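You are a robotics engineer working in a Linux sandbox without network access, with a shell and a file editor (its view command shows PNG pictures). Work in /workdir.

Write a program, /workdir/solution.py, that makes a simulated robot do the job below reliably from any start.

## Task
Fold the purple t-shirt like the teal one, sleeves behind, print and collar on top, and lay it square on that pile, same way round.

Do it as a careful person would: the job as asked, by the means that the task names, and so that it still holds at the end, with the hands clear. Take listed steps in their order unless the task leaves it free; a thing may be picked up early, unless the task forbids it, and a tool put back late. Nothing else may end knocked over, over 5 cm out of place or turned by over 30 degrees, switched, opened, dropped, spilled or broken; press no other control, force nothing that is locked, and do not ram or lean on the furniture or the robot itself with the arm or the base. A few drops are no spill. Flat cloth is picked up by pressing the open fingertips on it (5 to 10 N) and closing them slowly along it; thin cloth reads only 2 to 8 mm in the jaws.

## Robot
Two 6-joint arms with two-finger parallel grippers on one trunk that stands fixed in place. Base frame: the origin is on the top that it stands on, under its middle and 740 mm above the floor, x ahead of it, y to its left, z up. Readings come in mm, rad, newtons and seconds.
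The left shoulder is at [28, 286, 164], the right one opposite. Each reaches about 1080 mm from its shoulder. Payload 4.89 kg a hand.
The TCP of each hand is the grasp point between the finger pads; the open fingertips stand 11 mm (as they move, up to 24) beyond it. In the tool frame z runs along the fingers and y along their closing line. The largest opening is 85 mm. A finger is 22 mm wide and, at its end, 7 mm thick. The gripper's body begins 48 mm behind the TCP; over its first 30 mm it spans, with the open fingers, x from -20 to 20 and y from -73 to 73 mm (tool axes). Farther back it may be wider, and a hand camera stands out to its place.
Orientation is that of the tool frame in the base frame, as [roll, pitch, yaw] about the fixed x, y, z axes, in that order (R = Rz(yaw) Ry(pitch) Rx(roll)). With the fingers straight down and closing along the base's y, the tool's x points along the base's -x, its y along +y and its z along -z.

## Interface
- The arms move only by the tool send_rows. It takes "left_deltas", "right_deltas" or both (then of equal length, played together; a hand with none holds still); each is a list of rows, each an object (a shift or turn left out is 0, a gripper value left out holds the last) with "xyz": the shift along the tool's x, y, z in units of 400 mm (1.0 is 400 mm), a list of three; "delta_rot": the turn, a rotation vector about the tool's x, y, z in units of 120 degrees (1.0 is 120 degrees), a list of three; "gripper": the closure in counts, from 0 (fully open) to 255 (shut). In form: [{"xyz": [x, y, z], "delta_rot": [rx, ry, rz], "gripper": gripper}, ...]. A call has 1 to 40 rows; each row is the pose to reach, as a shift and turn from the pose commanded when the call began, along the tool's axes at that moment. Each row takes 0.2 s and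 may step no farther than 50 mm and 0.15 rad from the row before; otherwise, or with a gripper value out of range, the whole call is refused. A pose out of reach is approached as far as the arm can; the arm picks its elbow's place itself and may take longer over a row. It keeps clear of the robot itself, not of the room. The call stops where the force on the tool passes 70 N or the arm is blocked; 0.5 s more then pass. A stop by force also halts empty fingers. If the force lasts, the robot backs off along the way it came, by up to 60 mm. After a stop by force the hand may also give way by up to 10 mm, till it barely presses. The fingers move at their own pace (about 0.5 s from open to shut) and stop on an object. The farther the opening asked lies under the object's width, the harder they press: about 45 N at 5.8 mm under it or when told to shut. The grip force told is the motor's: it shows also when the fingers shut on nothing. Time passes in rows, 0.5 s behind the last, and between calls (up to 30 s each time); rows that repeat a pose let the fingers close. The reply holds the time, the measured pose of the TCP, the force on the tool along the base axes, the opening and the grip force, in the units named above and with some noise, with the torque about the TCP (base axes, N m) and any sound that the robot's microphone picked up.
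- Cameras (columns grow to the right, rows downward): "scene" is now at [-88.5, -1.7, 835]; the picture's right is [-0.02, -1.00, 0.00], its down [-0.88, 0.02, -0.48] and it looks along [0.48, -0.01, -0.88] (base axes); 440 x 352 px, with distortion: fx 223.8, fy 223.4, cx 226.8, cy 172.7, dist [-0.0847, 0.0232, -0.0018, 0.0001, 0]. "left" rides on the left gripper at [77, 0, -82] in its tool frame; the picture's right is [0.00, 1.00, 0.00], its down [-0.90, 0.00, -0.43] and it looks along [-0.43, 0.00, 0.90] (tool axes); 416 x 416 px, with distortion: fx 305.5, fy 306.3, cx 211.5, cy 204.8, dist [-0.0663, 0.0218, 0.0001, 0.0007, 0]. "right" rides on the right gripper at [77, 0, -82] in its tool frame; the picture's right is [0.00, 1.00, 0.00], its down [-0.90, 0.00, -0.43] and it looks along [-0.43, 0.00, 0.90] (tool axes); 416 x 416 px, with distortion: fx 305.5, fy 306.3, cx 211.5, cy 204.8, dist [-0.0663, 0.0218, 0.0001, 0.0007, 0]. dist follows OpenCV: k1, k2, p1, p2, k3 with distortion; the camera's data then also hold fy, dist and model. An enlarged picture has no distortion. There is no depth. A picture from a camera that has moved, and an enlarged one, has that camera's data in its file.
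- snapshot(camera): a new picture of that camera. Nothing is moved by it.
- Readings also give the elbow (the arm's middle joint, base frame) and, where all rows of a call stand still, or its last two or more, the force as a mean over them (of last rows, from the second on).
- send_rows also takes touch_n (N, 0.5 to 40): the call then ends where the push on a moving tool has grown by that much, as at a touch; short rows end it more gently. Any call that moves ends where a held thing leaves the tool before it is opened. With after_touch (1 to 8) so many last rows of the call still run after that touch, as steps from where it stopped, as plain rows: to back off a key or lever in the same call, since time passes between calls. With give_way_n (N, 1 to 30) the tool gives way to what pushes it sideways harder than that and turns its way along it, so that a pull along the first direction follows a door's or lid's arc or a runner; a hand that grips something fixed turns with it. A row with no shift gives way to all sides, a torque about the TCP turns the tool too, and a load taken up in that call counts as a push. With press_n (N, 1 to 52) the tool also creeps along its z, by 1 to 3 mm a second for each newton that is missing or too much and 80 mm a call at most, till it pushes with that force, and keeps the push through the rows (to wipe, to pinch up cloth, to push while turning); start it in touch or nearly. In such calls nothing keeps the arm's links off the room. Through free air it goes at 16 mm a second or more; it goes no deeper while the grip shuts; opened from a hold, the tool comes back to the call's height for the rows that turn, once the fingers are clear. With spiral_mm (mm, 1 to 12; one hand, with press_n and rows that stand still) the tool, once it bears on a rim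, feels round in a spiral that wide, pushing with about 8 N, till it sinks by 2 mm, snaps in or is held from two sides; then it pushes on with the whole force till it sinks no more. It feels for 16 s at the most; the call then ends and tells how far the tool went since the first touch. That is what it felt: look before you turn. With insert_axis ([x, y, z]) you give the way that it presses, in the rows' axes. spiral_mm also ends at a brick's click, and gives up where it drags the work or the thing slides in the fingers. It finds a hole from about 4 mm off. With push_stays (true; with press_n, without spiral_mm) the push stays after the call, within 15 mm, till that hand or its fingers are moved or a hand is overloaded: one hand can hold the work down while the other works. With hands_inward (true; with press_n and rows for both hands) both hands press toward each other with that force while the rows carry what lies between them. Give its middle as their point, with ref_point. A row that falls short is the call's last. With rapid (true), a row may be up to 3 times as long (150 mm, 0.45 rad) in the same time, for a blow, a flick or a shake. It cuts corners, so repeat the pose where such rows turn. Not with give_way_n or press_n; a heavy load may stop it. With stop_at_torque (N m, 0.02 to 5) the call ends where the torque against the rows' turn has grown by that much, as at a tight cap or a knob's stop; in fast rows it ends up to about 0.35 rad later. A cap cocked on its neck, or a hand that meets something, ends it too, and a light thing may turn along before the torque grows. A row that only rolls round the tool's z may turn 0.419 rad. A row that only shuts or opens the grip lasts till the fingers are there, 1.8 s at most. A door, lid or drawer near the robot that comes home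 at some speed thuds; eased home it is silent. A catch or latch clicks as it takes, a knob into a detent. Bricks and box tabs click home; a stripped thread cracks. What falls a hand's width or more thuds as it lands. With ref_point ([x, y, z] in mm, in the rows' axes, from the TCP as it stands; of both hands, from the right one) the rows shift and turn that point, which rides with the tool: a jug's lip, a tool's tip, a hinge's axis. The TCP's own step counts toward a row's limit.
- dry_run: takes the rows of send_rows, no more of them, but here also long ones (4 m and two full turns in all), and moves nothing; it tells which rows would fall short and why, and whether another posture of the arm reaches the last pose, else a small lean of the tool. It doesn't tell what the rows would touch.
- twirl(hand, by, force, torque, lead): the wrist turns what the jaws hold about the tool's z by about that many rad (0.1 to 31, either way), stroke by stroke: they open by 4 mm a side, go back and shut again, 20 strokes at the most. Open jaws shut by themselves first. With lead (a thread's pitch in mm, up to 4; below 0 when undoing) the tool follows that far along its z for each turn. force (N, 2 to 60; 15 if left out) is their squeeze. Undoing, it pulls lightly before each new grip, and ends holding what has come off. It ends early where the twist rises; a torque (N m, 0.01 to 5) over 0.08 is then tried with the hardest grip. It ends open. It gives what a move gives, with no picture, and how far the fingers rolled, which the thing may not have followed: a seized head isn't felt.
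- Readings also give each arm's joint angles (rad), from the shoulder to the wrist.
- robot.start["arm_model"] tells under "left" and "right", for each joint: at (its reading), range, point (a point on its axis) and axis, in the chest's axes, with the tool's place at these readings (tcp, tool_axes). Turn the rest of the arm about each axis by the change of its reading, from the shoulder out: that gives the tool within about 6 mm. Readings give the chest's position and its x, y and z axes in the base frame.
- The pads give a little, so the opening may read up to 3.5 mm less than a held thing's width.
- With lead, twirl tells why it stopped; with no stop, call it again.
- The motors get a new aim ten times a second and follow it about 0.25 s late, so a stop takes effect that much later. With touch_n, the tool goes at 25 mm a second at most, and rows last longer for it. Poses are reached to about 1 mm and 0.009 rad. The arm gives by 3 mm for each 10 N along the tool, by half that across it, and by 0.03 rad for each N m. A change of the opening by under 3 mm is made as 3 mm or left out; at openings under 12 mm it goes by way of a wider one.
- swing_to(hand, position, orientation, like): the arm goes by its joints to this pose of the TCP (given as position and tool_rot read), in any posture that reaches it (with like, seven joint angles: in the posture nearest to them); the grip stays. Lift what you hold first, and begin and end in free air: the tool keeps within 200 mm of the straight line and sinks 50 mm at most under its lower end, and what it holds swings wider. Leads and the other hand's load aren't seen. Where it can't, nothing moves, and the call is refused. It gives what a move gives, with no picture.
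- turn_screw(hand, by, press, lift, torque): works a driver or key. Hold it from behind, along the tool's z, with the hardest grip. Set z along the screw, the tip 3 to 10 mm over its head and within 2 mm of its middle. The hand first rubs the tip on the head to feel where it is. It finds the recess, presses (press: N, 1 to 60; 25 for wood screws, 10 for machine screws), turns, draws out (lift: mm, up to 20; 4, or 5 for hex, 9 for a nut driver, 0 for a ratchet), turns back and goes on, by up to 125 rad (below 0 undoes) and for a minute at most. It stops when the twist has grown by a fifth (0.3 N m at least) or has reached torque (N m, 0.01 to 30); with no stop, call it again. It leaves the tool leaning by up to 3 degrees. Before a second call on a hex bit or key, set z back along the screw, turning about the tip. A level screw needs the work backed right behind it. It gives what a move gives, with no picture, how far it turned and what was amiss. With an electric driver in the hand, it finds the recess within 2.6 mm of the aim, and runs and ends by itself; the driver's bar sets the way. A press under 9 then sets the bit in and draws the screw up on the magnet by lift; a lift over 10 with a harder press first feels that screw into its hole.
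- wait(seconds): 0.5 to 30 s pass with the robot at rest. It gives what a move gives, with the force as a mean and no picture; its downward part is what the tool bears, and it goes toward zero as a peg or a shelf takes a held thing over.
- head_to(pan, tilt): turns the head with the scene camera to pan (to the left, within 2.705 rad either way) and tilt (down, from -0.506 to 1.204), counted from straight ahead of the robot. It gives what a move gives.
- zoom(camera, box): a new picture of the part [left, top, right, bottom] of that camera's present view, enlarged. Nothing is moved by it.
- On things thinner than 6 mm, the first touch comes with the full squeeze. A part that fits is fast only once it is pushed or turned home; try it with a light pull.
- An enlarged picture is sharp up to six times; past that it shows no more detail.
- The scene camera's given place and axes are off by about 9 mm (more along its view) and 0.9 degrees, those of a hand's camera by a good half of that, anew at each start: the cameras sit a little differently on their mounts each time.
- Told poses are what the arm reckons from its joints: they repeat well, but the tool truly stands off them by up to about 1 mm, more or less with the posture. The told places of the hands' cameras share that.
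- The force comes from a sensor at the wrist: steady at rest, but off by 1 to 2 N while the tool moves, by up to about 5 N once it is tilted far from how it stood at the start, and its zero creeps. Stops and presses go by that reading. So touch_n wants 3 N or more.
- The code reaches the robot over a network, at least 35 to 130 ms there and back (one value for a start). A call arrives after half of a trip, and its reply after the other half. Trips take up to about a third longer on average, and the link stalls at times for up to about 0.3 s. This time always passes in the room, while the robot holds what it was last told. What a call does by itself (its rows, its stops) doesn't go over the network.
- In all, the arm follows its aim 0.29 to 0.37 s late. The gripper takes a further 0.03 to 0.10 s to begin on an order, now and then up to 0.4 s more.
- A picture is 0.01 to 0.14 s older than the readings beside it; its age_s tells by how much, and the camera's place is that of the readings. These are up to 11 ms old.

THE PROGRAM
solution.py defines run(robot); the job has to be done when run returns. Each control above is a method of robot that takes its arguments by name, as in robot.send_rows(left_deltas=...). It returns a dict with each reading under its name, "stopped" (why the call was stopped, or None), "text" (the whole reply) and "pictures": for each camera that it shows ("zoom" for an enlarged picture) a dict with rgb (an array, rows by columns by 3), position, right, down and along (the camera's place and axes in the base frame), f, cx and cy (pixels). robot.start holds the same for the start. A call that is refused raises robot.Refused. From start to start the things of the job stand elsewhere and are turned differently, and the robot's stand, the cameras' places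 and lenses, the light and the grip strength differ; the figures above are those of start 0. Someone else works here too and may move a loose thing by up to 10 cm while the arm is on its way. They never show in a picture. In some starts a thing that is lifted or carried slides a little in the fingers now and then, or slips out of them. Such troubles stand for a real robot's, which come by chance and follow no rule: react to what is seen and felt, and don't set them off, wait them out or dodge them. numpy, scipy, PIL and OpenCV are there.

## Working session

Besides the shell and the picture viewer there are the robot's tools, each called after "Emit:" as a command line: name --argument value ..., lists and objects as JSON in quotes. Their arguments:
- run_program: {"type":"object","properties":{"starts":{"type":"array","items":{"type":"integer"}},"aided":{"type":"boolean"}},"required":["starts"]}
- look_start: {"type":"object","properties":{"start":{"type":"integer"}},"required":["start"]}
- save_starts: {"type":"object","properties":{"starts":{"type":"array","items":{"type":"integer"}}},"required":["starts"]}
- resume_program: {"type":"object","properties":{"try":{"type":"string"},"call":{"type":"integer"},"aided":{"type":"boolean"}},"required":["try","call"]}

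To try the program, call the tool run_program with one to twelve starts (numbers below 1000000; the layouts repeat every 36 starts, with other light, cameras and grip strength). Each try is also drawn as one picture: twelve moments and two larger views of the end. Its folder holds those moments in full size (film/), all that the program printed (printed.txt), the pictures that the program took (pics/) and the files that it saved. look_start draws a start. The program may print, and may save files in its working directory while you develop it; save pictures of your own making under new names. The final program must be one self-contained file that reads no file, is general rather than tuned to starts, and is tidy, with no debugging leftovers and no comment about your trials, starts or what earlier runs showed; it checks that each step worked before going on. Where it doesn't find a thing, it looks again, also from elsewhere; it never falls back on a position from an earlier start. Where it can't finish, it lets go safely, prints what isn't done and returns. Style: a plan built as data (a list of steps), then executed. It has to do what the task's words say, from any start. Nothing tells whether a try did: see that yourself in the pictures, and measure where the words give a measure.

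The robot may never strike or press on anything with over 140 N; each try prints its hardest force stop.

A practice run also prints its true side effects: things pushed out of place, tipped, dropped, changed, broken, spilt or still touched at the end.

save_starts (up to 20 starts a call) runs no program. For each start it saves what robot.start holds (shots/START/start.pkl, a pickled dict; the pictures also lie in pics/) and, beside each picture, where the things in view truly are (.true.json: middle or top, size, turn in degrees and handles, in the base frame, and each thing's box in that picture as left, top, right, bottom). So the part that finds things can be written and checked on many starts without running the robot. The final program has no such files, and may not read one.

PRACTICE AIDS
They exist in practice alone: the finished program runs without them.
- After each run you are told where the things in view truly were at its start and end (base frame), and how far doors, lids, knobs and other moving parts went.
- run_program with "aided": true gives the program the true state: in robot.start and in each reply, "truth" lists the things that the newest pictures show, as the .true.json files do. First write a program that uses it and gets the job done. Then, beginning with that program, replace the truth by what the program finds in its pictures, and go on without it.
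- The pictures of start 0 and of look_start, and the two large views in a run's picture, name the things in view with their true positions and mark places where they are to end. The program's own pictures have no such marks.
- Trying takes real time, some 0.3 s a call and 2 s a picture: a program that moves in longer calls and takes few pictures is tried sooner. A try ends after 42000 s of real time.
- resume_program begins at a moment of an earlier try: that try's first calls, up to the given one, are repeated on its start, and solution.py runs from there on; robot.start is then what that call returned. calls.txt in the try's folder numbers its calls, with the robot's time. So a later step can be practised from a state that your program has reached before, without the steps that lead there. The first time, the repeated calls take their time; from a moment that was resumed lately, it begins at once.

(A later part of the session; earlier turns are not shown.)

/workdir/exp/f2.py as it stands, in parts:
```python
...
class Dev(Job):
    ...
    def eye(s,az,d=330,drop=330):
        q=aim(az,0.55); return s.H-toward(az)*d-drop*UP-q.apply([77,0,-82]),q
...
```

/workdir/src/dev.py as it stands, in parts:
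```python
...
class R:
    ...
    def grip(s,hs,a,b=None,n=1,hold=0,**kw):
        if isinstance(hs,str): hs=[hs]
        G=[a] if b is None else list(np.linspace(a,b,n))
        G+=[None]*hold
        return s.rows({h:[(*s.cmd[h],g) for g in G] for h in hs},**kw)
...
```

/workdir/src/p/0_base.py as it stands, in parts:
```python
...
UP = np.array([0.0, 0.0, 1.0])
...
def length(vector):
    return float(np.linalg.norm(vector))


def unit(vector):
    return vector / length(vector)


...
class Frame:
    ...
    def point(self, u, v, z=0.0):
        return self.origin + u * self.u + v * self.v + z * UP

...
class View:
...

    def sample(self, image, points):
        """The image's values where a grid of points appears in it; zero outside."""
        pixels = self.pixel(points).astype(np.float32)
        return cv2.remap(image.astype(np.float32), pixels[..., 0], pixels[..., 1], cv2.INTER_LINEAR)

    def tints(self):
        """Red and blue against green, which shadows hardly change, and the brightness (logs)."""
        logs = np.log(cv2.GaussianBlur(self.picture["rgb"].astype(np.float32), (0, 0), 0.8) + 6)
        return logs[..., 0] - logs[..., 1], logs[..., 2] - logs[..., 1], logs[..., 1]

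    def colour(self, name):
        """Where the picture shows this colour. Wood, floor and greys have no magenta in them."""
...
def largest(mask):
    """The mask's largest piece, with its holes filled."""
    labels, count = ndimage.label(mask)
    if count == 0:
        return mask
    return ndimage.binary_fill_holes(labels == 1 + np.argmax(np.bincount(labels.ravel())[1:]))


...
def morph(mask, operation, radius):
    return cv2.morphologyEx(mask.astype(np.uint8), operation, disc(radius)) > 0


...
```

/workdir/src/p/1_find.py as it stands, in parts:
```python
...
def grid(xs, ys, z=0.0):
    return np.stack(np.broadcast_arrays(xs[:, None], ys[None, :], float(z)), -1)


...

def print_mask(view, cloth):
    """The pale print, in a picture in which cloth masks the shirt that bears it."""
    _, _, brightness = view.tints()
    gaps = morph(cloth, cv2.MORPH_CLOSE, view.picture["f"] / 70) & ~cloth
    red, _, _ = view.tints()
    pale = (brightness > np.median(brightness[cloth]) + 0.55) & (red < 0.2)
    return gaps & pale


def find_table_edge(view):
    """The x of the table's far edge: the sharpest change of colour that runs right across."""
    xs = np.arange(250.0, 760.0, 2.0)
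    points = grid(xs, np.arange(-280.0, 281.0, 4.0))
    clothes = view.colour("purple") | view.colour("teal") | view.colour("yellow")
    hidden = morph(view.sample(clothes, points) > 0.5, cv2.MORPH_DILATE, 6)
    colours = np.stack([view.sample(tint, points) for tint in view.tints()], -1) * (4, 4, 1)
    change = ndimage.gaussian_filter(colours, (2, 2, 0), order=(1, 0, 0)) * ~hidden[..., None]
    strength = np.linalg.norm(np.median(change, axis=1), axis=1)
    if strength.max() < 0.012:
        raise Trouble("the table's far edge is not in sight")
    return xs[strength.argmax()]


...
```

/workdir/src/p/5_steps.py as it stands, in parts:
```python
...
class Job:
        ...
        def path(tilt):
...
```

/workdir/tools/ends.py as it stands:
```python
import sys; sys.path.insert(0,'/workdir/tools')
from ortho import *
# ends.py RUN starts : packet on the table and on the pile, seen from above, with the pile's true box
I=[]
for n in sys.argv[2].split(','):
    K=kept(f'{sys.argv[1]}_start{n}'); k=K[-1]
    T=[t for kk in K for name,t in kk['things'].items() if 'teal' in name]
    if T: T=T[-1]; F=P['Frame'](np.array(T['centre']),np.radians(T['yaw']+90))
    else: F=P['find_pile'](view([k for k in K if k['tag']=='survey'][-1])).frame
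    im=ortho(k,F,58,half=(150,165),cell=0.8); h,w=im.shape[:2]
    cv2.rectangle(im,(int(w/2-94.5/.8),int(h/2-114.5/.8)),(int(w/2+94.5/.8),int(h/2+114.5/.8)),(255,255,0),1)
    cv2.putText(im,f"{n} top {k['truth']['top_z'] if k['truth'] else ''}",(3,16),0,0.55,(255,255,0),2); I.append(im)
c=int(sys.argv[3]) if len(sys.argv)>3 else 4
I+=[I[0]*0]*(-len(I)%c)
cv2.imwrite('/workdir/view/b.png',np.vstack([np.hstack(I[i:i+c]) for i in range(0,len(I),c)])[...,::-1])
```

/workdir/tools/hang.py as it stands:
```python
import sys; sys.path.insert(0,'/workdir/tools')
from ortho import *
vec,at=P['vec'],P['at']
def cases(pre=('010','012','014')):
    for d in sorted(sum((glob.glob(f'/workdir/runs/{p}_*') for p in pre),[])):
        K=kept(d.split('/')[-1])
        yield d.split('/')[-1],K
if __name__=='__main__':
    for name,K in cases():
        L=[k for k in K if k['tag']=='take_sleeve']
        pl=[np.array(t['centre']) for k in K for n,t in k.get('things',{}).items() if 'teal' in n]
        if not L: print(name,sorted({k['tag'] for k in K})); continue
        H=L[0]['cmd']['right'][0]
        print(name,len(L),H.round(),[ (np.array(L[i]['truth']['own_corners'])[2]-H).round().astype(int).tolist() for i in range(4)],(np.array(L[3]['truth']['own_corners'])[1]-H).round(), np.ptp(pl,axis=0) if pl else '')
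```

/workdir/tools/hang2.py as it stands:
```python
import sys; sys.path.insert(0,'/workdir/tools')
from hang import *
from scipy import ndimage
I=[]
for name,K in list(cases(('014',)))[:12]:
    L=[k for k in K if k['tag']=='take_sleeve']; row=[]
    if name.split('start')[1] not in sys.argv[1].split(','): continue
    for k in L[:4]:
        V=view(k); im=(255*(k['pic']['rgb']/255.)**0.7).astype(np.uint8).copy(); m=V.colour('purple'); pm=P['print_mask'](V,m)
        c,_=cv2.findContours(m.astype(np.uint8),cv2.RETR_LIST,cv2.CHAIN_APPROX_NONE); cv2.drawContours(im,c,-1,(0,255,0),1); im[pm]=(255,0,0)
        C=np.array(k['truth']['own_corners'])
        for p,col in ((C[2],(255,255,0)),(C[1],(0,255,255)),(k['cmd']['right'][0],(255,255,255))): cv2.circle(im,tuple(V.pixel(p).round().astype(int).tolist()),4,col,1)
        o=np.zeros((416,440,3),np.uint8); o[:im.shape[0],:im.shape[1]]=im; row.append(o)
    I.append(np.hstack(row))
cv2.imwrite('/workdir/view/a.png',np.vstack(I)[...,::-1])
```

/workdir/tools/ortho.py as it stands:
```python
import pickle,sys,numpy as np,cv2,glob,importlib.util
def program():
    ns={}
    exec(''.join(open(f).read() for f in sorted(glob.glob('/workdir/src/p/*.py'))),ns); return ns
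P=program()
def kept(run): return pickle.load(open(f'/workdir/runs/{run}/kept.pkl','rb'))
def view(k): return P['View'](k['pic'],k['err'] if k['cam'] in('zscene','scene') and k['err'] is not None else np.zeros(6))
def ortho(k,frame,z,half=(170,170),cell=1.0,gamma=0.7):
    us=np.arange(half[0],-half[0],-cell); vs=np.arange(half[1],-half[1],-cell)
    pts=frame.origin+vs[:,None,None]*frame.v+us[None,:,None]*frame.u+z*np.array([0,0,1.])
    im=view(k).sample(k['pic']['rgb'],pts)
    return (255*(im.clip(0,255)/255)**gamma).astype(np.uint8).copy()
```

View /workdir/view/a.png

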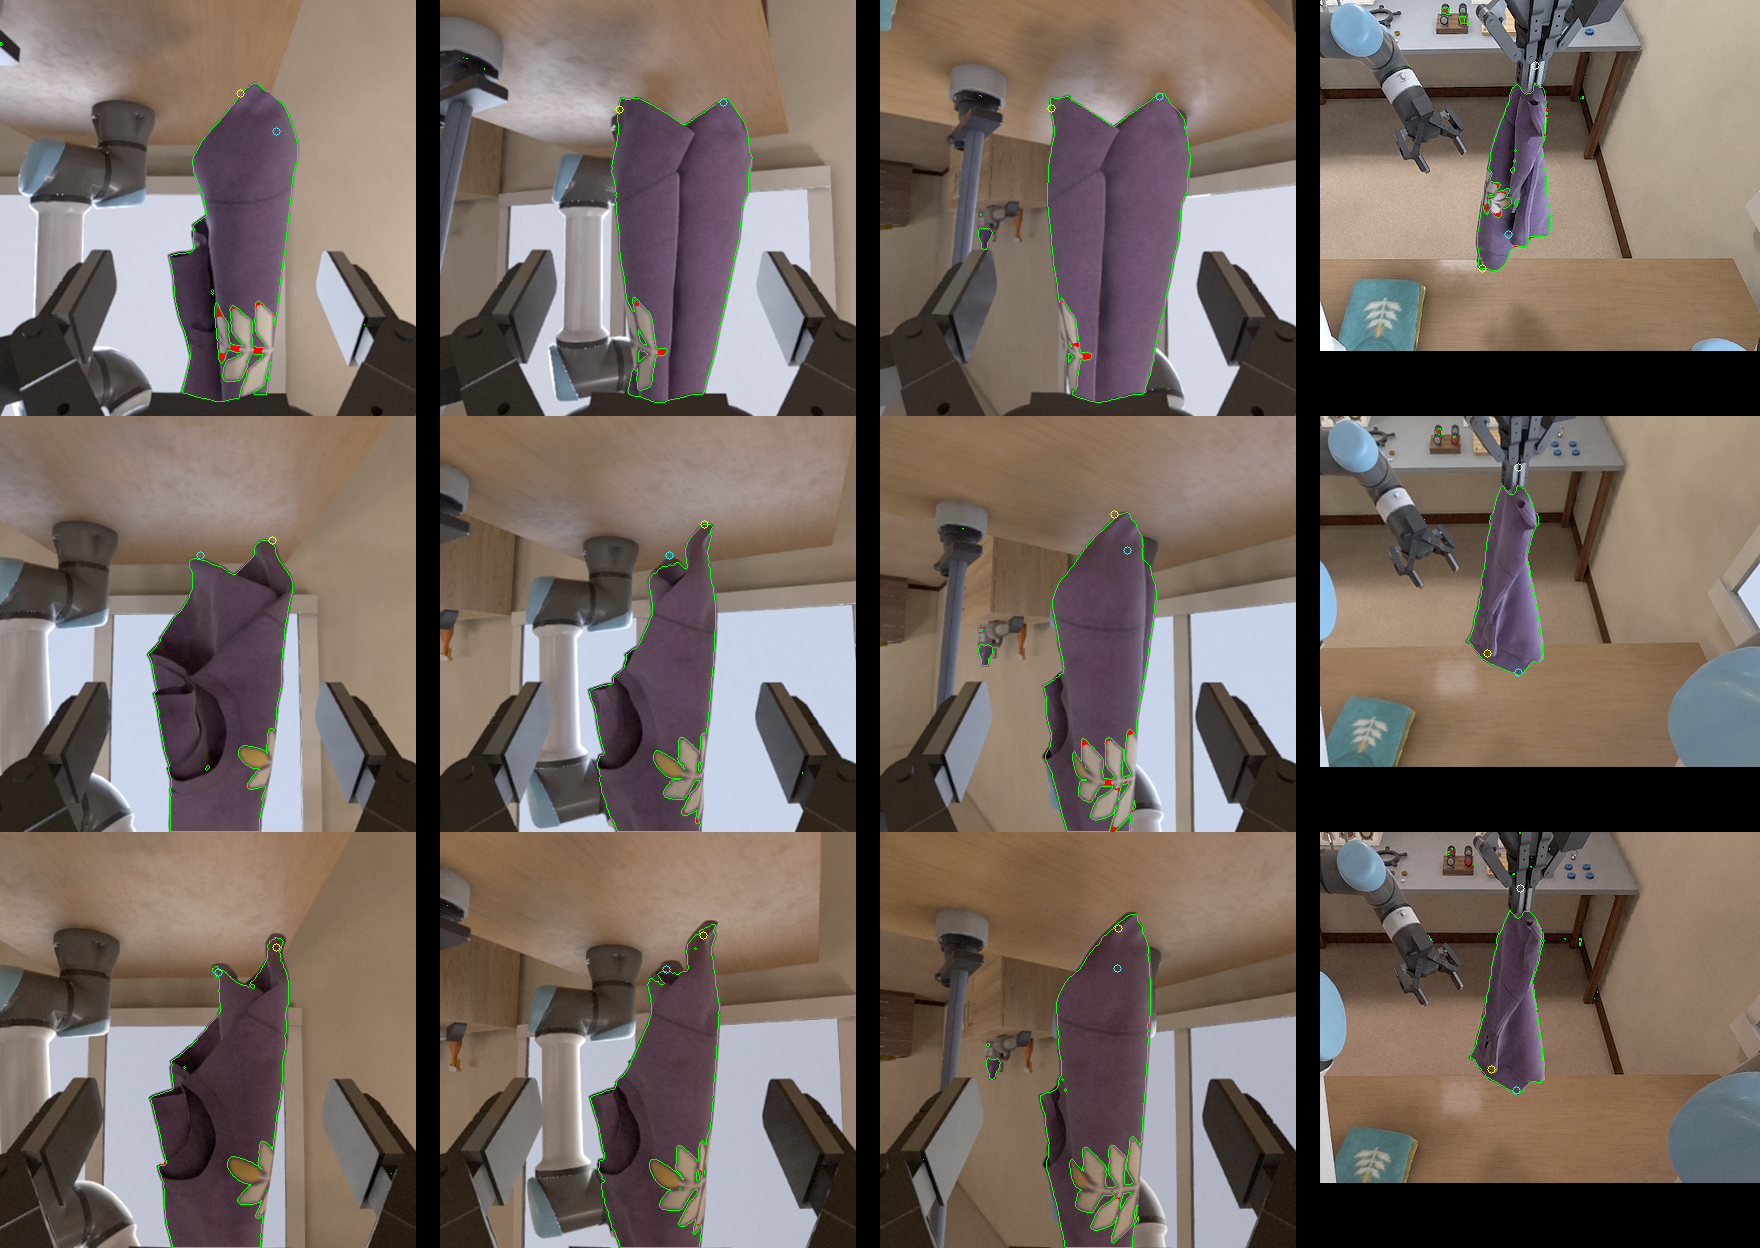

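```bash
cd /workdir; python3 - <<'E'
import re
s=open('src/p/1_find.py').read()
a=s.index('def print_mask'); b=s.index('def find_table_edge')
s=s[:a]+'''def print_mask(view, scale):
    """The pale print on the purple shirt, in a picture with scale pixels to the millimetre."""
    cloth = morph(view.colour("purple"), cv2.MORPH_OPEN, 1)
    if not cloth.any():
        return cloth
    brightness = view.tints()[2]
    gaps = morph(cloth, cv2.MORPH_CLOSE, 20 * scale) & ~cloth
    weight = cv2.GaussianBlur(cloth.astype(np.float32), (0, 0), 15 * scale)
    around = cv2.GaussianBlur(cloth * brightness, (0, 0), 15 * scale) / np.maximum(weight, 1e-3)
    return gaps & (brightness > around + 0.5) & (view.tints()[0] < 0.3)


'''+s[b:]
open('src/p/1_find.py','w').write(s)
s=open('tools/hang2.py').read().replace("P['print_mask'](V,m)","P['print_mask'](V,k['pic']['f']/np.linalg.norm(V.origin-k['cmd']['right'][0]+vec(0,0,240)))")
open('tools/hang2.py','w').write(s)
E
python3 tools/hang2.py 9,15,22
```

```text
(no output)
```

View /workdir/view/a.png

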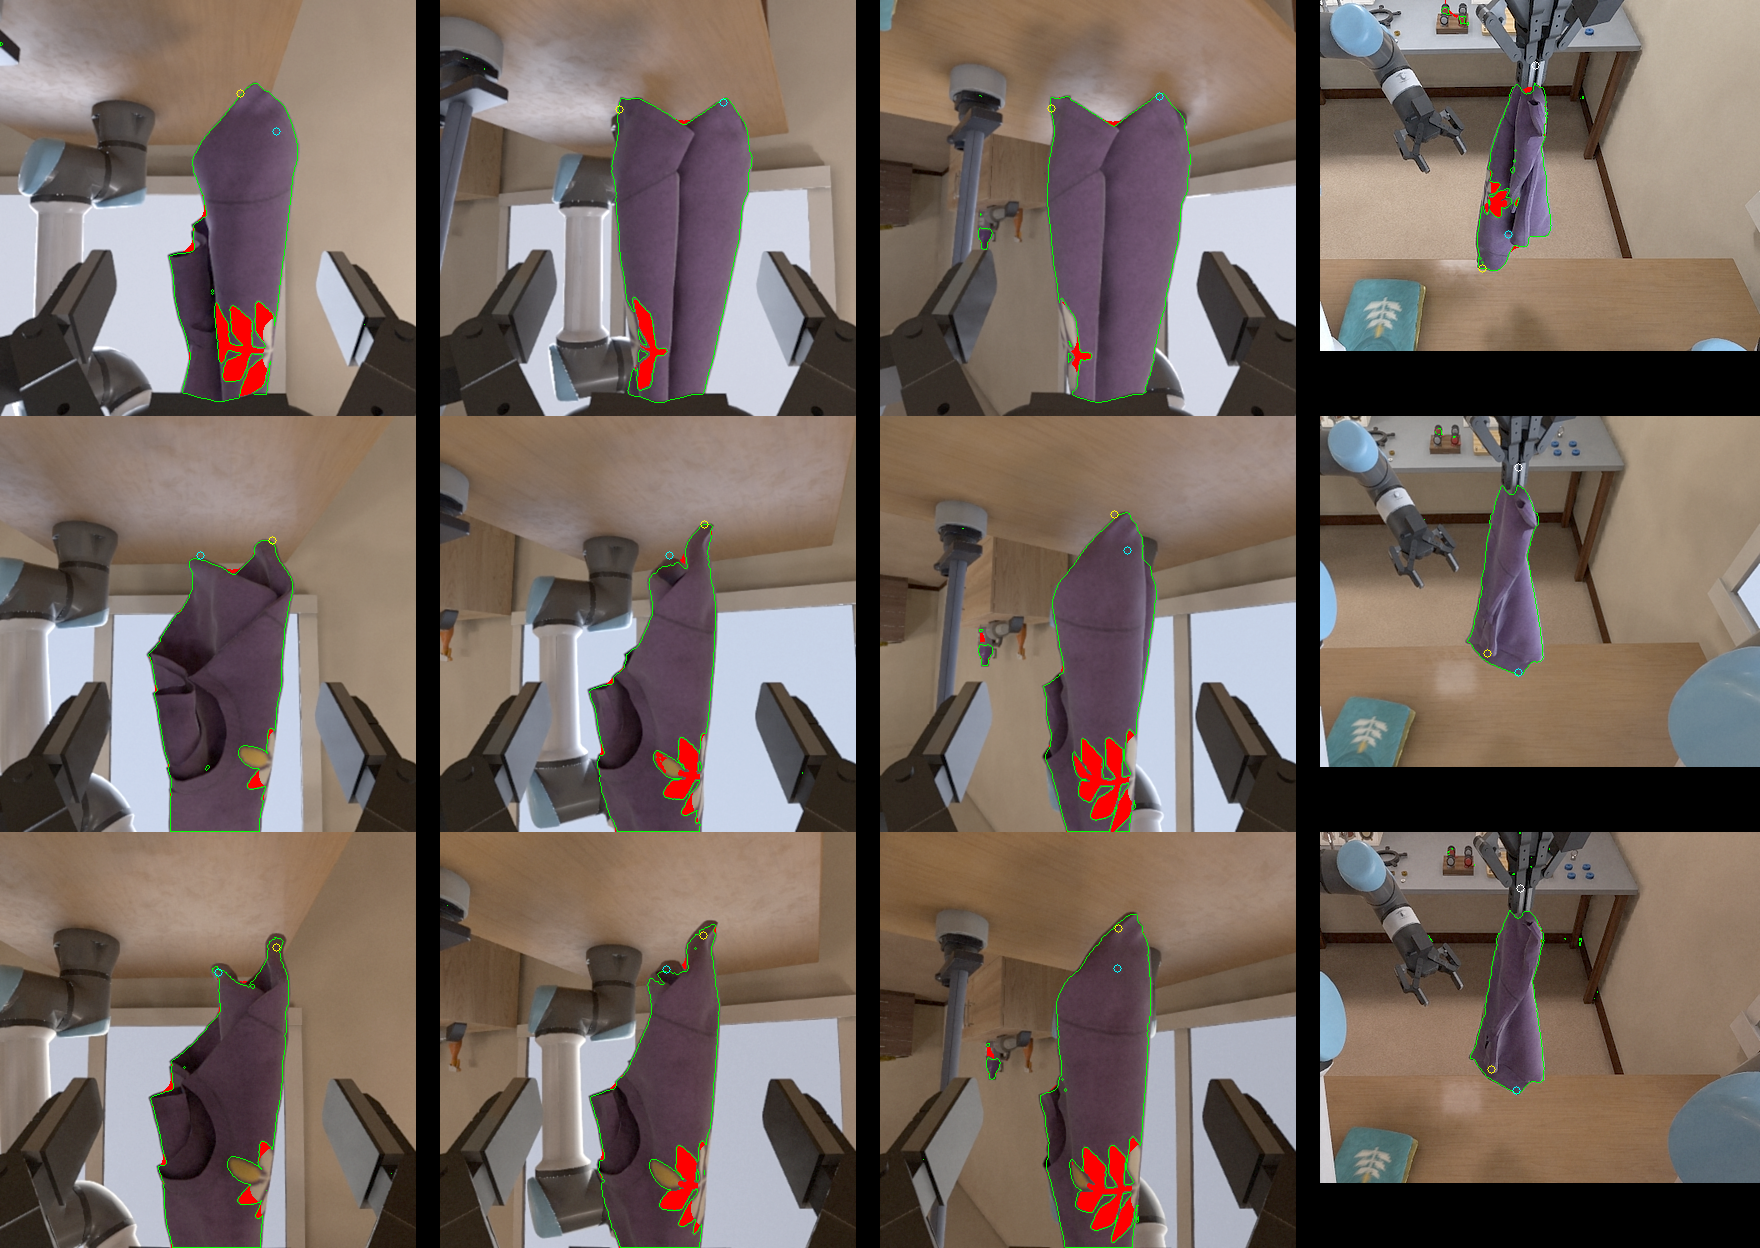

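```bash
cd /workdir; python3 - <<'E'
s=open('src/p/1_find.py').read()
a=s.index('def print_mask'); b=s.index('def find_table_edge')
s=s[:a]+'''def print_mask(view, place):
    """The pale print on the purple shirt, which is at about that place."""
    scale = view.scale(place)
    cloth = largest(morph(view.colour("purple"), cv2.MORPH_OPEN, 1)) & view.colour("purple")
    red, _, brightness = view.tints()
    weight = cv2.GaussianBlur(cloth.astype(np.float32), (0, 0), 15 * scale)
    around = cv2.GaussianBlur(cloth * brightness, (0, 0), 15 * scale) / np.maximum(weight, 1e-3)
    pale = morph(cloth, cv2.MORPH_CLOSE, 20 * scale) & ~cloth & (brightness > around + 0.5) & (red < 0.3)
    design = pale & largest(morph(pale, cv2.MORPH_DILATE, 5 * scale))
    return design & (design.sum() > 250 * scale ** 2)


'''+s[b:]
open('src/p/1_find.py','w').write(s)
s=open('src/p/0_base.py').read()
s=s.replace('''    def sample(self, image, points):''','''    def scale(self, point):
        """Pixels to the millimetre at that point."""
        return self.picture["f"] / ((point - self.origin) @ self.axes[2])

    def sample(self, image, points):''')
open('src/p/0_base.py','w').write(s)
E
cat > tools/hang3.py <<'E'
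import sys; sys.path.insert(0,'/workdir/tools')
from hang import *
from scipy import ndimage
globals().update({k:v for k,v in P.items() if not k.startswith('__')})
def carve(views,grip,lam=0.4):
    offsets=np.arange(-140,141,4.0); drops=np.arange(-580,-120,4.0)
    points=(grid(offsets,offsets).reshape(-1,1,3)+drops[:,None]*UP+grip)
    inside=np.ones(points.shape[:2],bool); votes=np.zeros(points.shape[:2])
    mid=grip-350*UP; areas=[]
    for v in views:
        d=print_mask(v,mid); sc=v.scale(mid)
        sil=morph(largest(v.colour('purple')|morph(d,cv2.MORPH_DILATE,3)),cv2.MORPH_DILATE,5*sc)
        inside&=v.sample(~sil,points)<0.5
        votes+=v.sample(morph(d,cv2.MORPH_DILATE,4*sc),points); areas.append(int(d.sum()/sc**2))
    w=(votes*inside)**3
    pr=(points*w[...,None]).sum((0,1))/w.sum()
    c=points[inside]
    line=grip+(pr-grip)*((c[:,2:]-grip[2])/(pr[2]-grip[2]))
    cost=c[:,2]+lam*np.linalg.norm(c-line,axis=1)
    low=c[cost.argmin()]
    near=c[(np.linalg.norm((c-low)[:,:2],axis=1)<35)&(c[:,2]<low[2]+25)]
    tip=at(near.mean(0),near[:,2].min())
    return pr,tip,areas
if __name__=='__main__':
  for name,K in cases(('012','014')):
    L=[k for k in K if k['tag']=='take_sleeve']; H=L[0]['cmd']['right'][0]; C=np.array(L[3]['truth']['own_corners'])
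    s=name
    for idx in ((1,2,3),(0,1,2,3),(1,2)):
        pr,tip,A=carve([view(L[i]) for i in idx],H)
        s+=f" | pr {(pr-H).round().astype(int)} err {(tip-C[2]).round().astype(int)}"
        if len(idx)==4: s+=str(A)
    print(s,(C[2]-H).round())
E
python3 tools/hang3.py
```

```text
012_start0 | pr [  21    2 -217] err [  65  -37 -121] | pr [  25    1 -213] err [  76   -3 -121][1821, 3233, 2455, 354] | pr [   9  -21 -204] err [  45  -32 -121] [  23.   53. -459.]
012_start1 | pr [  14   -3 -223] err [  75  -43 -122] | pr [  19   -4 -217] err [  83   -2 -122][1917, 1673, 1497, 0] | pr [  10  -13 -221] err [  33  -25 -122] [  27.   58. -458.]
012_start10 | pr [   4    1 -220] err [  79  -38 -120] | pr [  14    4 -217] err [  83    5 -120][1733, 3967, 1410, 330] | pr [ -21  -34 -200] err [-105 -160  -84] [  30.   54. -460.]
012_start11 | pr [   4   10 -217] err [  84  -23 -121] | pr [   9   10 -216] err [  85    3 -121][1745, 2858, 1690, 574] | pr [ -11  -16 -199] err [  25  -12 -121] [  12.   56. -459.]
012_start14 | pr [  16   -1 -203] err [  50  -17 -124] | pr [  26    6 -207] err [  70   20 -124][739, 1915, 2762, 0] | pr [   0  -17 -198] err [ -22   16 -124] [  68.   25. -456.]
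012_start20 | pr [  16   10 -219] err [  82  -35 -122] | pr [  21   10 -216] err [  83   -3 -122][1744, 3080, 2140, 486] | pr [   7  -11 -205] err [  37  -25 -122] [  16.   58. -458.]
012_start22 | pr [  11    0 -208] err [  68  -35 -121] | pr [  17    2 -209] err [  81    1 -121][1401, 3078, 2332, 0] | pr [   3  -16 -203] err [  26  -16 -121] [  25.   53. -459.]
012_start23 | pr [  27    2 -206] err [  57  -19 -125] | pr [  23   -3 -204] err [ -2 -19 -13][0, 1188, 2179, 0] | pr [  -3  -22 -195] err [ -22   19 -125] [  69.   18. -455.]
012_start4 | pr [  13   13 -229] err [  74  -34 -121] | pr [  16    8 -221] err [  78   -2 -121][1837, 1606, 1758, 445] | pr [   1  -10 -216] err [  13  -20 -121] [  28.   56. -459.]
012_start5 | pr [ -13   -4 -171] err [  87  -22 -120] | pr [  10   -4 -194] err [  88    2 -120][3622, 444, 0, 0] | pr [ -31  -44 -156] err [-106 -182  -84] [  -2.   53. -460.]
012_start8 | pr [   2    3 -225] err [  77  -35 -121] | pr [  10    5 -221] err [  83    1 -121][3196, 2662, 2205, 263] | pr [  -5  -15 -214] err [  28  -14 -121] [  16.   55. -459.]
012_start9 | pr [  40   14 -267] err [  99  -14 -121] | pr [  21    4 -224] err [  88    4 -121][2792, 826, 0, 1183] | pr [ -30  -58 -162] err [ -54 -183 -105] [  -6.   51. -459.]
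014_start0 | pr [  22    3 -220] err [  74  -32 -120] | pr [  24    1 -215] err [  83    5 -120][1935, 3291, 2476, 457] | pr [  13  -17 -208] err [  54  -25 -120] [  19.   54. -460.]
014_start1 | pr [  -5   -2 -185] err [  92  -42 -122] | pr [   9   -1 -195] err [  86   -2 -122][2777, 3408, 609, 0] | pr [ -23  -35 -180] err [-135 -181 -110] [   9.   57. -458.]
014_start11 | pr [   8   12 -238] err [  80  -10 -118] | pr [   5    7 -226] err [  81    2 -118][3047, 1860, 794, 739] | pr [ -16  -23 -212] err [  35  -13 -118] [   5.   54. -462.]
014_start12 | pr [   3    8 -242] err [  73   -7 -115] | pr [   4    3 -228] err [  74    6 -115][2059, 2683, 314, 491] | pr [ -20  -36 -212] err [ -87 -176  -79] [   1.   47. -465.]
014_start15 | pr [  46   22 -286] err [  99   -9 -121] | pr [  28   13 -241] err [  78    4 -121][2504, 378, 0, 1405] | pr [ -33  -58 -164] err [ -88 -182  -85] [  -7.   52. -459.]
014_start2 | pr [  40   19 -275] err [  92  -11 -120] | pr [  13    7 -228] err [  75    1 -120][3595, 363, 0, 1070] | pr [ -42  -53 -161] err [-105 -184 -104] [  -5.   53. -460.]
014_start20 | pr [  12    9 -228] err [  79  -15 -118] | pr [  14    8 -220] err [  80   -3 -118][3458, 2716, 603, 1048] | pr [ -21  -37 -193] err [ -70 -182  -82] [   4.   53. -462.]
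014_start22 | pr [  21    4 -208] err [  63  -19 -127] | pr [  22    3 -208] err [  74   12 -127][0, 1222, 2037, 0] | pr [  -6  -15 -199] err [ -25   21 -127] [  66.   24. -453.]
014_start29 | pr [   5   11 -224] err [  63  -17 -121] | pr [   9    8 -216] err [  63    2 -121][2038, 2913, 2352, 450] | pr [  -2   -8 -210] err [  30  -13 -121] [  11.   53. -459.]
014_start3 | pr [   6   10 -231] err [  81  -23 -118] | pr [  12    8 -219] err [  82    1 -118][2414, 1417, 1040, 479] | pr [  -9  -18 -212] err [  28   -6 -118] [   9.   54. -462.]
014_start5 | pr [   0  -10 -213] err [  69  -36 -121] | pr [  10   -2 -214] err [  84   10 -121][1200, 2153, 1643, 0] | pr [ -25  -43 -196] err [-122 -171  -77] [  46.   44. -459.]
014_start9 | pr [  23   -4 -209] err [  58  -18 -125] | pr [  27   -2 -204] err [  0 -18 -25][258, 1471, 2493, 0] | pr [  -3  -24 -198] err [ -18   17 -125] [  69.   20. -455.]
```

```bash
cd /workdir; sed -i 's/inside&=v.sample(~sil,points)<0.5/inside\&=v.sample(sil,points)>0.5/' tools/hang3.py; python3 tools/hang3.py
```

```text
012_start0 | pr [  21    2 -217] err [ -6 -46 -29] | pr [  25    1 -213] err [ 11 -49 -13][1821, 3233, 2455, 354] | pr [   9  -21 -204] err [ -94 -152  -81] [  23.   53. -459.]
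012_start1 | pr [  14   -3 -223] err [  1 -46 -26] | pr [  19   -4 -218] err [ 10 -56 -18][1917, 1673, 1497, 0] | pr [  10  -13 -221] err [ -76 -119  -78] [  27.   58. -458.]
012_start10 | pr [   4    1 -220] err [  0 -40 -16] | pr [  14    4 -218] err [ 13 -49  -8][1733, 3967, 1410, 330] | pr [ -21  -34 -200] err [-105 -160  -84] [  30.   54. -460.]
012_start11 | pr [   4   10 -217] err [  9 -30 -21] | pr [   9   10 -216] err [ 12 -37 -17][1745, 2858, 1690, 574] | pr [ -11  -16 -199] err [ -93 -128  -89] [  12.   56. -459.]
012_start14 | pr [  16   -1 -204] err [-30 -49 -44] | pr [  26    6 -207] err [ -4 -15 -24][739, 1915, 2762, 0] | pr [   0  -17 -198] err [-58 -91 -48] [  68.   25. -456.]
012_start20 | pr [  16   10 -219] err [  4 -38 -18] | pr [  21   10 -216] err [ 14 -40 -10][1744, 3080, 2140, 486] | pr [   7  -11 -205] err [ -62 -109  -62] [  16.   58. -458.]
012_start22 | pr [  11    0 -208] err [ -7 -41 -21] | pr [  17    2 -209] err [  9 -45  -5][1401, 3078, 2332, 0] | pr [   3  -16 -203] err [ -78 -120  -65] [  25.   53. -459.]
012_start23 | pr [  27    2 -206] err [-21 -46 -29] | pr [  23   -3 -204] err [ -2 -19 -13][0, 1188, 2179, 0] | pr [  -3  -22 -195] err [-42 -80 -29] [  69.   18. -455.]
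012_start4 | pr [  13   13 -229] err [ -3 -29 -17] | pr [  16    9 -222] err [  4 -37 -13][1837, 1606, 1758, 445] | pr [   1  -10 -216] err [-65 -92 -61] [  28.   56. -459.]
012_start5 | pr [ -13   -4 -171] err [ 11 -23 -12] | pr [   9   -4 -195] err [ 11 -23 -12][3622, 444, 0, 0] | pr [ -31  -44 -156] err [-106 -182  -84] [  -2.   53. -460.]
012_start8 | pr [   2    3 -225] err [ -1 -45 -25] | pr [  10    5 -221] err [  1 -48 -25][3196, 2662, 2205, 263] | pr [  -5  -15 -214] err [ -80 -116  -81] [  16.   55. -459.]
012_start9 | pr [  40   14 -267] err [ 78 -64 -21] | pr [  20    4 -224] err [ 24 -23 -21][2792, 826, 0, 1183] | pr [ -30  -58 -162] err [ -54 -183 -105] [  -6.   51. -459.]
014_start0 | pr [  22    3 -220] err [  0 -45 -28] | pr [  24    1 -215] err [ 13 -51 -16][1935, 3291, 2476, 457] | pr [  13  -17 -208] err [ -64 -121  -72] [  19.   54. -460.]
014_start1 | pr [  -4   -2 -185] err [ 14 -32 -22] | pr [   9   -1 -196] err [ 16 -44 -18][2777, 3408, 609, 0] | pr [ -23  -35 -180] err [-135 -181 -110] [   9.   57. -458.]
014_start11 | pr [   8   12 -238] err [ 10 -30 -22] | pr [   5    7 -226] err [  9 -36 -22][3047, 1860, 794, 739] | pr [ -16  -23 -212] err [-121 -155 -106] [   5.   54. -462.]
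014_start12 | pr [   3    8 -242] err [  8 -26 -15] | pr [   4    3 -228] err [ 12 -36 -11][2059, 2683, 314, 491] | pr [ -20  -36 -212] err [ -87 -176  -79] [   1.   47. -465.]
014_start15 | pr [  47   21 -286] err [ 69 -89 -25] | pr [  28   13 -241] err [ 69 -89 -25][2504, 378, 0, 1405] | pr [ -33  -58 -164] err [ -88 -182  -85] [  -7.   52. -459.]
014_start2 | pr [  40   19 -275] err [ 63 -66 -24] | pr [  13    7 -228] err [ 62 -66 -24][3595, 363, 0, 1070] | pr [ -42  -53 -161] err [-105 -184 -104] [  -5.   53. -460.]
014_start20 | pr [  12    9 -228] err [  9 -32 -18] | pr [  14    8 -220] err [ 13 -37 -18][3458, 2716, 603, 1048] | pr [ -21  -37 -193] err [ -70 -182  -82] [   4.   53. -462.]
014_start22 | pr [  21    4 -208] err [-15 -34 -19] | pr [  22    3 -208] err [ -8 -25  -7][0, 1222, 2037, 0] | pr [  -6  -15 -199] err [-45 -79 -27] [  66.   24. -453.]
014_start29 | pr [   6   11 -224] err [  5 -28 -29] | pr [   9    8 -217] err [ 11 -35 -21][2038, 2913, 2352, 450] | pr [  -2   -8 -210] err [-69 -97 -81] [  11.   53. -459.]
014_start3 | pr [   6   10 -231] err [  3 -33 -14] | pr [  12    8 -219] err [ 11 -40  -6][2414, 1417, 1040, 479] | pr [  -9  -18 -212] err [-68 -98 -62] [   9.   54. -462.]
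014_start5 | pr [   0  -10 -213] err [-12 -41 -21] | pr [  10   -2 -214] err [ -4 -49 -13][1200, 2153, 1643, 0] | pr [ -25  -43 -196] err [-122 -171  -77] [  46.   44. -459.]
014_start9 | pr [  23   -4 -209] err [-17 -37 -41] | pr [  27   -2 -204] err [  0 -18 -25][258, 1471, 2493, 0] | pr [  -3  -24 -198] err [-55 -96 -53] [  69.   20. -455.]
```

```bash
cd /workdir; cat > tools/hang4.py <<'E'
import sys; sys.path.insert(0,'/workdir/tools')
from hang import *
from scipy import ndimage
globals().update({k:v for k,v in P.items() if not k.startswith('__')})
def curtain(view,grip):
    """Upright plane through grip that faces the camera."""
    across=unit(np.cross(UP,grip-view.origin))
    return grip+np.arange(-600,-100,1.5)[:,None,None]*UP+np.arange(-200,200,1.5)[None,:,None]*across
def sight(view,grip):
    pts=curtain(view,grip)
    cloth=largest(morph(view.sample(view.colour('purple'),pts)>0.5,cv2.MORPH_OPEN,2))
    low=pts[cloth][0]
    near=cloth&(np.linalg.norm(pts-low,axis=-1)<45)&(pts[...,2]<low[2]+25)
    d=view.sample(print_mask(view,grip-240*UP),pts)>0.5
    return at(pts[near].mean(0),low[2]),pts[d]
def meet(origins,points):
    A=[np.eye(3)-np.outer(d,d) for d in (unit(p-o) for o,p in zip(origins,points))]
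    x=np.linalg.solve(sum(A),sum(a@o for a,o in zip(A,origins)))
    return x,max(length(a@(x-o)) for a,o in zip(A,origins))
if __name__=='__main__':
  for name,K in cases(('012','014')):
    L=[k for k in K if k['tag']=='take_sleeve']; H=L[0]['cmd']['right'][0]; C=np.array(L[3]['truth']['own_corners'])
    V=[view(k) for k in L[:3]]; S=[sight(v,H) for v in V]
    s=name
    for idx in ((0,1,2),(0,1),(1,2)):
        x,r=meet([V[i].origin for i in idx],[S[i][0] for i in idx])
        s+=f" | err {(x-C[2]).round().astype(int)} r {r:.0f}"
    print(s,(C[2]-H).round(),[(int(len(p)*2.25),int(p[:,2].mean()-H[2]) if len(p) else 0) for _,p in S])
E
python3 tools/hang4.py
```

```text
012_start0 | err [21 -4 -9] r 5 | err [22 11 -2] r 1 | err [ 10 -16 -16] r 1 [  23.   53. -459.] [(1689, -206), (2981, -204), (2277, -205)]
012_start1 | err [ 19   0 -10] r 5 | err [20 13 -4] r 0 | err [ 10  -9 -18] r 0 [  27.   58. -458.] [(1788, -200), (1561, -222), (1390, -220)]
012_start10 | err [19  0 -1] r 7 | err [19 19  8] r 0 | err [  4 -16 -12] r 0 [  30.   54. -460.] [(1638, -204), (3658, -201), (1316, -221)]
012_start11 | err [21  3 -9] r 9 | err [24 26  2] r 2 | err [  1 -17 -22] r 0 [  12.   56. -459.] [(1626, -206), (2630, -204), (1554, -203)]
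012_start14 | err [ -2  -6 -14] r 2 | err [ -2   1 -11] r 1 | err [ -6 -11 -18] r 0 [  68.   25. -456.] [(666, -201), (1734, -197), (2549, -197)]
012_start20 | err [24 -3 -3] r 4 | err [26  8  0] r 0 | err [ 16 -11  -8] r 2 [  16.   58. -458.] [(1647, -205), (2821, -204), (1975, -206)]
012_start22 | err [19 -1  1] r 8 | err [21 20 10] r 0 | err [  2 -18 -11] r 0 [  25.   53. -459.] [(1316, -204), (2871, -205), (2153, -205)]
012_start23 | err [ 0 -7 -4] r 2 | err [ 0 -1 -1] r 1 | err [ -3 -11  -5] r 1 [  69.   18. -455.] [(0, 0), (1163, -199), (2031, -196)]
012_start4 | err [11  1 -4] r 4 | err [12 11  1] r 0 | err [  3  -7 -10] r 0 [  28.   56. -459.] [(1698, -201), (1489, -221), (1642, -219)]
012_start5 | err [16  8 -5] r 9 | err [20 29  5] r 5 | err [ -3 -10 -14] r 3 [  -2.   53. -460.] [(3289, -200), (423, -171), (0, 0)]
012_start8 | err [ 11  -7 -13] r 6 | err [13 10 -5] r 2 | err [ -2 -21 -22] r 2 [  16.   55. -459.] [(2952, -213), (2457, -216), (2049, -214)]
012_start9 | err [ 32 -64 -43] r 43 | err [37 32 -1] r 4 | err [-190 -366 -228] r 10 [  -6.   51. -459.] [(2553, -216), (756, -184), (0, 0)]
014_start0 | err [25 -2 -8] r 4 | err [26 10 -4] r 1 | err [ 17 -11 -12] r 2 [  19.   54. -460.] [(1813, -207), (3035, -205), (2254, -206)]
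014_start1 | err [26  7 -8] r 10 | err [28 31  4] r 3 | err [  4 -14 -21] r 1 [   9.   57. -458.] [(2574, -206), (3132, -200), (555, -166)]
014_start11 | err [ -6 -22 -24] r 2 | err [ -7 -25 -25] r 1 | err [ -3 -19 -22] r 2 [   5.   54. -462.] [(2801, -209), (1705, -210), (724, -227)]
014_start12 | err [22  2 -2] r 4 | err [24 11  1] r 1 | err [16 -5 -5] r 2 [   1.   47. -465.] [(1917, -214), (2475, -214), (285, -246)]
014_start15 | err [ 64 -92 -38] r 24 | err [  65 -109  -55] r 17 | err [ 77 -77 -16] r 4 [  -7.   52. -459.] [(2328, -221), (366, -186), (0, 0)]
014_start2 | err [  30 -112  -54] r 22 | err [  23 -185  -97] r 16 | err [ 60 -74 -21] r 3 [  -5.   53. -460.] [(3325, -208), (346, -182), (0, 0)]
014_start20 | err [24  0 -3] r 8 | err [27 22  6] r 5 | err [  6 -18 -12] r 1 [   4.   53. -462.] [(3253, -212), (2515, -214), (562, -183)]
014_start22 | err [ -3 -11  -1] r 5 | err [ -4 -14   0] r 3 | err [-2 -9 -3] r 2 [  66.   24. -453.] [(0, 0), (1176, -198), (1887, -199)]
014_start29 | err [ 21   6 -12] r 6 | err [22 22 -4] r 1 | err [  7  -7 -22] r 1 [  11.   53. -459.] [(1865, -204), (2677, -208), (2153, -204)]
014_start3 | err [23  5  4] r 9 | err [26 28 13] r 3 | err [  3 -14  -8] r 1 [   9.   54. -462.] [(2265, -201), (1325, -218), (951, -213)]
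014_start5 | err [ 5 -4 -7] r 3 | err [ 5  3 -2] r 2 | err [  0 -10 -13] r 1 [  46.   44. -459.] [(1149, -200), (2002, -200), (1518, -218)]
014_start9 | err [  0  -9 -15] r 4 | err [-1  5 -9] r 0 | err [ -8 -19 -22] r 2 [  69.   20. -455.] [(0, 0), (1372, -204), (2317, -202)]
```

```bash
cd /workdir; python3 - <<'E'
import sys; sys.path.insert(0,'tools')
from ortho import *
for n in (0,20,3,22):
    K=kept(f'014_start{n}'); print(n,{k:v for k,v in K[-1]['things'].items() if 'shirt' in k or 'pile' in k})
print(K[-1]['things'].keys())
E
ls runs/014_start0; cat runs/014_start0/printed.txt | head -20; cat runs/014_start0/log.txt | cut -c1-150; python3 tools/ends.py 014 0,9,20,3,12,22 3
```

```text
0 {'purple t-shirt': {'name': 'purple t-shirt', 'centre': [274.0, 259.0, 57.0], 'corners': [[167.0, 364.0, 40.0], [130.0, 227.0, 49.0], [341.0, 159.0, 73.0], [385.0, 319.0, 52.0]], 'top_z': 84.0, 'own_corners': [[178.0, 200.0, 43.0], [224.0, 356.0, 49.0], [215.0, 239.0, 60.0], [262.0, 289.0, 47.0]], 'lies_open': 0.29, 'neck': [170.0, 283.0, 44.0]}, 'folded teal t-shirt': {'name': 'folded teal t-shirt', 'centre': [256.0, 260.0, 31.0], 'size': [189.0, 229.0, 21.0], 'yaw': 77.0, 'tilt': 0, 'foot_top_z': [21.0, 42.0]}, 'folded yellow t-shirt': {'name': 'folded yellow t-shirt', 'centre': [257.0, 259.0, 10.0], 'size': [189.0, 229.0, 21.0], 'yaw': 75.0, 'tilt': 0, 'foot_top_z': [-2.0, 22.0]}}
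20 {'purple t-shirt': {'name': 'purple t-shirt', 'centre': [436.0, 308.0, 59.0], 'corners': [[310.0, 380.0, 45.0], [286.0, 259.0, 43.0], [515.0, 215.0, 58.0], [525.0, 389.0, 74.0]], 'top_z': 84.0, 'own_corners': [[345.0, 261.0, 43.0], [379.0, 348.0, 43.0], [404.0, 262.0, 63.0], [417.0, 348.0, 63.0]], 'lies_open': 0.27, 'neck': [297.0, 312.0, 36.0]}, 'folded teal t-shirt': {'name': 'folded teal t-shirt', 'centre': [421.0, 305.0, 31.0], 'size': [189.0, 229.0, 21.0], 'yaw': 89.0, 'tilt': 0, 'foot_top_z': [21.0, 42.0]}, 'folded yellow t-shirt': {'name': 'folded yellow t-shirt', 'centre': [423.0, 304.0, 10.0], 'size': [189.0, 229.0, 21.0], 'yaw': 86.0, 'tilt': 0, 'foot_top_z': [-2.0, 22.0]}}
3 {'purple t-shirt': {'name': 'purple t-shirt', 'centre': [299.0, 223.0, 56.0], 'corners': [[341.0, 345.0, 57.0], [156.0, 231.0, 35.0], [217.0, 95.0, 50.0], [421.0, 195.0, 62.0]], 'top_z': 85.0, 'own_corners': [[262.0, 129.0, 48.0], [216.0, 254.0, 48.0], [264.0, 165.0, 56.0], [265.0, 255.0, 47.0]], 'lies_open': 0.3, 'neck': [183.0, 151.0, 29.0]}, 'folded teal t-shirt': {'name': 'folded teal t-shirt', 'centre': [292.0, 219.0, 31.0], 'size': [189.0, 229.0, 21.0], 'yaw': 121.0, 'tilt': 0, 'foot_top_z': [21.0, 42.0]}, 'folded yellow t-shirt': {'name': 'folded yellow t-shirt', 'centre': [296.0, 221.0, 10.0], 'size': [189.0, 229.0, 21.0], 'yaw': 119.0, 'tilt': 0, 'foot_top_z': [-2.0, 22.0]}}
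22 {'purple t-shirt': {'name': 'purple t-shirt', 'centre': [284.0, 254.0, 58.0], 'corners': [[187.0, 345.0, 51.0], [156.0, 208.0, 60.0], [362.0, 163.0, 59.0], [377.0, 324.0, 63.0]], 'top_z': 83.0, 'own_corners': [[234.0, 250.0, 43.0], [192.0, 282.0, 43.0], [320.0, 289.0, 42.0], [288.0, 197.0, 42.0]], 'lies_open': 0.25, 'neck': [164.0, 259.0, 43.0]}, 'folded teal t-shirt': {'name': 'folded teal t-shirt', 'centre': [282.0, 259.0, 31.0], 'size': [189.0, 229.0, 21.0], 'yaw': 79.0, 'tilt': 0, 'foot_top_z': [21.0, 42.0]}, 'folded yellow t-shirt': {'name': 'folded yellow t-shirt', 'centre': [284.0, 254.0, 10.0], 'size': [189.0, 229.0, 21.0], 'yaw': 76.0, 'tilt': 0, 'foot_top_z': [-2.0, 22.0]}}
dict_keys(['purple t-shirt', 'folded teal t-shirt', 'folded yellow t-shirt'])
calls.txt
film
film.png
kept.pkl
log.txt
pics
printed.txt
solution.py
start 0 var (2, 0.5, (46, 12))
calibrate head_to   t 1.1 real 1 
calibrate send_rows 13  t 4.5 real 4  l[430, 200, 170] w0.0 r[430, -199, 170] w0.0
calibrate send_rows 6  t 6.6 real 7  l[219, 130, 170] w0.0 r[220, -130, 170] w0.0
survey send_rows 11  t 9.7 real 11  l[560, 170, 379] w0.0 r[560, -170, 380] w0.0
550.0 [255. 259.   0.] [100. -40.   0.] -0.13962634015954636 [-5.0000e-03  7.0000e-03  1.0000e-03 -1.4890e+00 -8.9700e-01 -2.1849e+01]
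hang_up send_rows 8  t 12.7 real 15  l[560, 300, 380] w85.2 r[330, -101, 370] w85.2
hang_up send_rows 4  t 14.2 real 16  r[330, 0, 370] w85.2
hang_up send_rows 8  t 16.7 real 21  r[368, 48, 27] w45.3
hang_up send_rows 6 P t 24.2 real 141  r[368, 48, 26] w3.6
hang_up send_rows 16  t 28.2 real 195  l[376, 160, 313] w85.2 r[373, -64, 618] w3.6
take_sleeve send_rows 2  t 29.3 real 209  l[376, 160, 313] w85.2
take_sleeve send_rows 5  t 31.1 real 235  l[471, 136, 313] w85.2
take_sleeve send_rows 5  t 32.9 real 258  l[545, 71, 313] w85.2
tips [  33.  -29. -461.] [  22.   50. -463.] 0.41
take_sleeve send_rows 9  t 35.6 real 295  l[379, 80, 175] w70.5
take_sleeve send_rows 3  t 37.0 real 314  l[394, -12, 175] w70.5
take_sleeve send_rows 1  t 39.1 real 345  l[394, -12, 175] w2.4
lay_out send_rows 12  t 42.3 real 392  l[630, 181, 379] w2.4 r[631, -259, 379] w3.6
lay_out send_rows 18  t 46.6 real 458  l[180, 155, 79] w2.4 r[181, -234, 78] w3.6
lay_out send_rows 4  t 48.7 real 473  l[180, 155, 169] w50.1 r[180, -234, 168] w50.4
turn_over send_rows 11  t 51.7 real 475  l[560, 170, 380] w50.1 r[560, -168, 379] w50.4
   dry: right hand would fall short: row 16 (row 16: the arm would meet the robot's body; short by 7.0 mm and 0.0 rad; another posture of the arm reac
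turn_over send_rows 9  t 54.5 real 480  l[458, 77, 28] w36.0 r[456, -194, 28] w36.3
turn_over send_rows 6 P t 61.8 real 576  l[459, 76, 26] w2.7 r[456, -194, 26] w2.4
turn_over send_rows 20  t 66.6 real 624  l[661, 25, 462] w2.4 r[619, -252, 467] w2.4
turn_over send_rows 21  t 71.6 real 676  l[142, 99, 32] w2.7 r[102, -181, 34] w2.4
turn_over send_rows 4  t 73.3 real 689  l[142, 99, 121] w31.5 r[102, -181, 124] w32.4
fold_left send_rows 12  t 76.5 real 691  l[560, 170, 380] w31.5 r[560, -170, 379] w32.4
fold_left send_rows 13  t 80.1 real 697  l[133, 110, 28] w31.5 r[436, 135, 27] w32.4
fold_left send_rows 6 P t 82.8 real 727  l[133, 108, 27] w2.1 r[436, 135, 26] w2.4
fold_left send_rows 10  t 85.7 real 758  l[118, -10, 33] w2.1 r[376, -115, 36] w2.4
fold_left send_rows 4  t 87.2 real 769  l[113, -36, 117] w24.0 r[370, -142, 120] w24.3
fold_right send_rows 13  t 90.6 real 771  l[559, 169, 382] w24.0 r[559, -172, 379] w24.3
fold_right send_rows 16  t 94.8 real 778  l[394, -257, 28] w32.1 r[93, -171, 28] w32.4
fold_right send_rows 6 P t 102.2 real 861  l[395, -256, 28] w3.6 r[94, -171, 26] w2.7
fold_right send_rows 8  t 104.5 real 890  l[379, -48, 46] w3.6 r[113, -58, 34] w2.7
fold_right send_rows 4  t 106.2 real 900  l[379, -21, 130] w24.3 r[113, -32, 117] w24.0
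fold_hem send_rows 15  t 110.0 real 902  l[560, 169, 381] w24.3 r[560, -169, 381] w24.0
fold_hem send_rows 14  t 114.0 real 908  l[108, 30, 32] w40.5 r[91, -101, 32] w39.9
fold_hem send_rows 6 P t 129.3 real 1067  l[109, 29, 28] w3.6 r[92, -101, 28] w2.7
fold_hem send_rows 16  t 133.4 real 1107  l[494, -26, 42] w3.6 r[475, -156, 41] w2.4
fold_hem send_rows 4  t 135.0 real 1117  l[520, -30, 126] w23.7 r[500, -160, 126] w23.7
stack send_rows 8  t 137.3 real 1118  l[560, 170, 380] w23.7 r[558, -169, 381] w23.7
stack send_rows 11  t 140.5 real 1125  l[315, -2, 37] w45.6 r[296, -133, 37] w46.8
stack send_rows 6 P t 143.8 real 1172  l[316, -4, 34] w6.3 r[297, -133, 33] w7.2
stack send_rows 8  t 146.2 real 1200  l[414, -16, 308] w6.0 r[394, -146, 309] w6.9
stack send_rows 15  t 150.2 real 1256  l[127, 351, 294] w4.8 r[100, 223, 292] w6.3
stack send_rows 16  t 154.1 real 1312  l[366, 306, 80] w4.8 r[339, 177, 80] w6.3
stack send_rows 4  t 160.5 real 1374  l[396, 300, 164] w27.9 r[370, 171, 162] w28.5
end send_rows 11  t 163.6 real 1376  l[560, 170, 380] w27.9 r[560, -170, 376] w28.5
```

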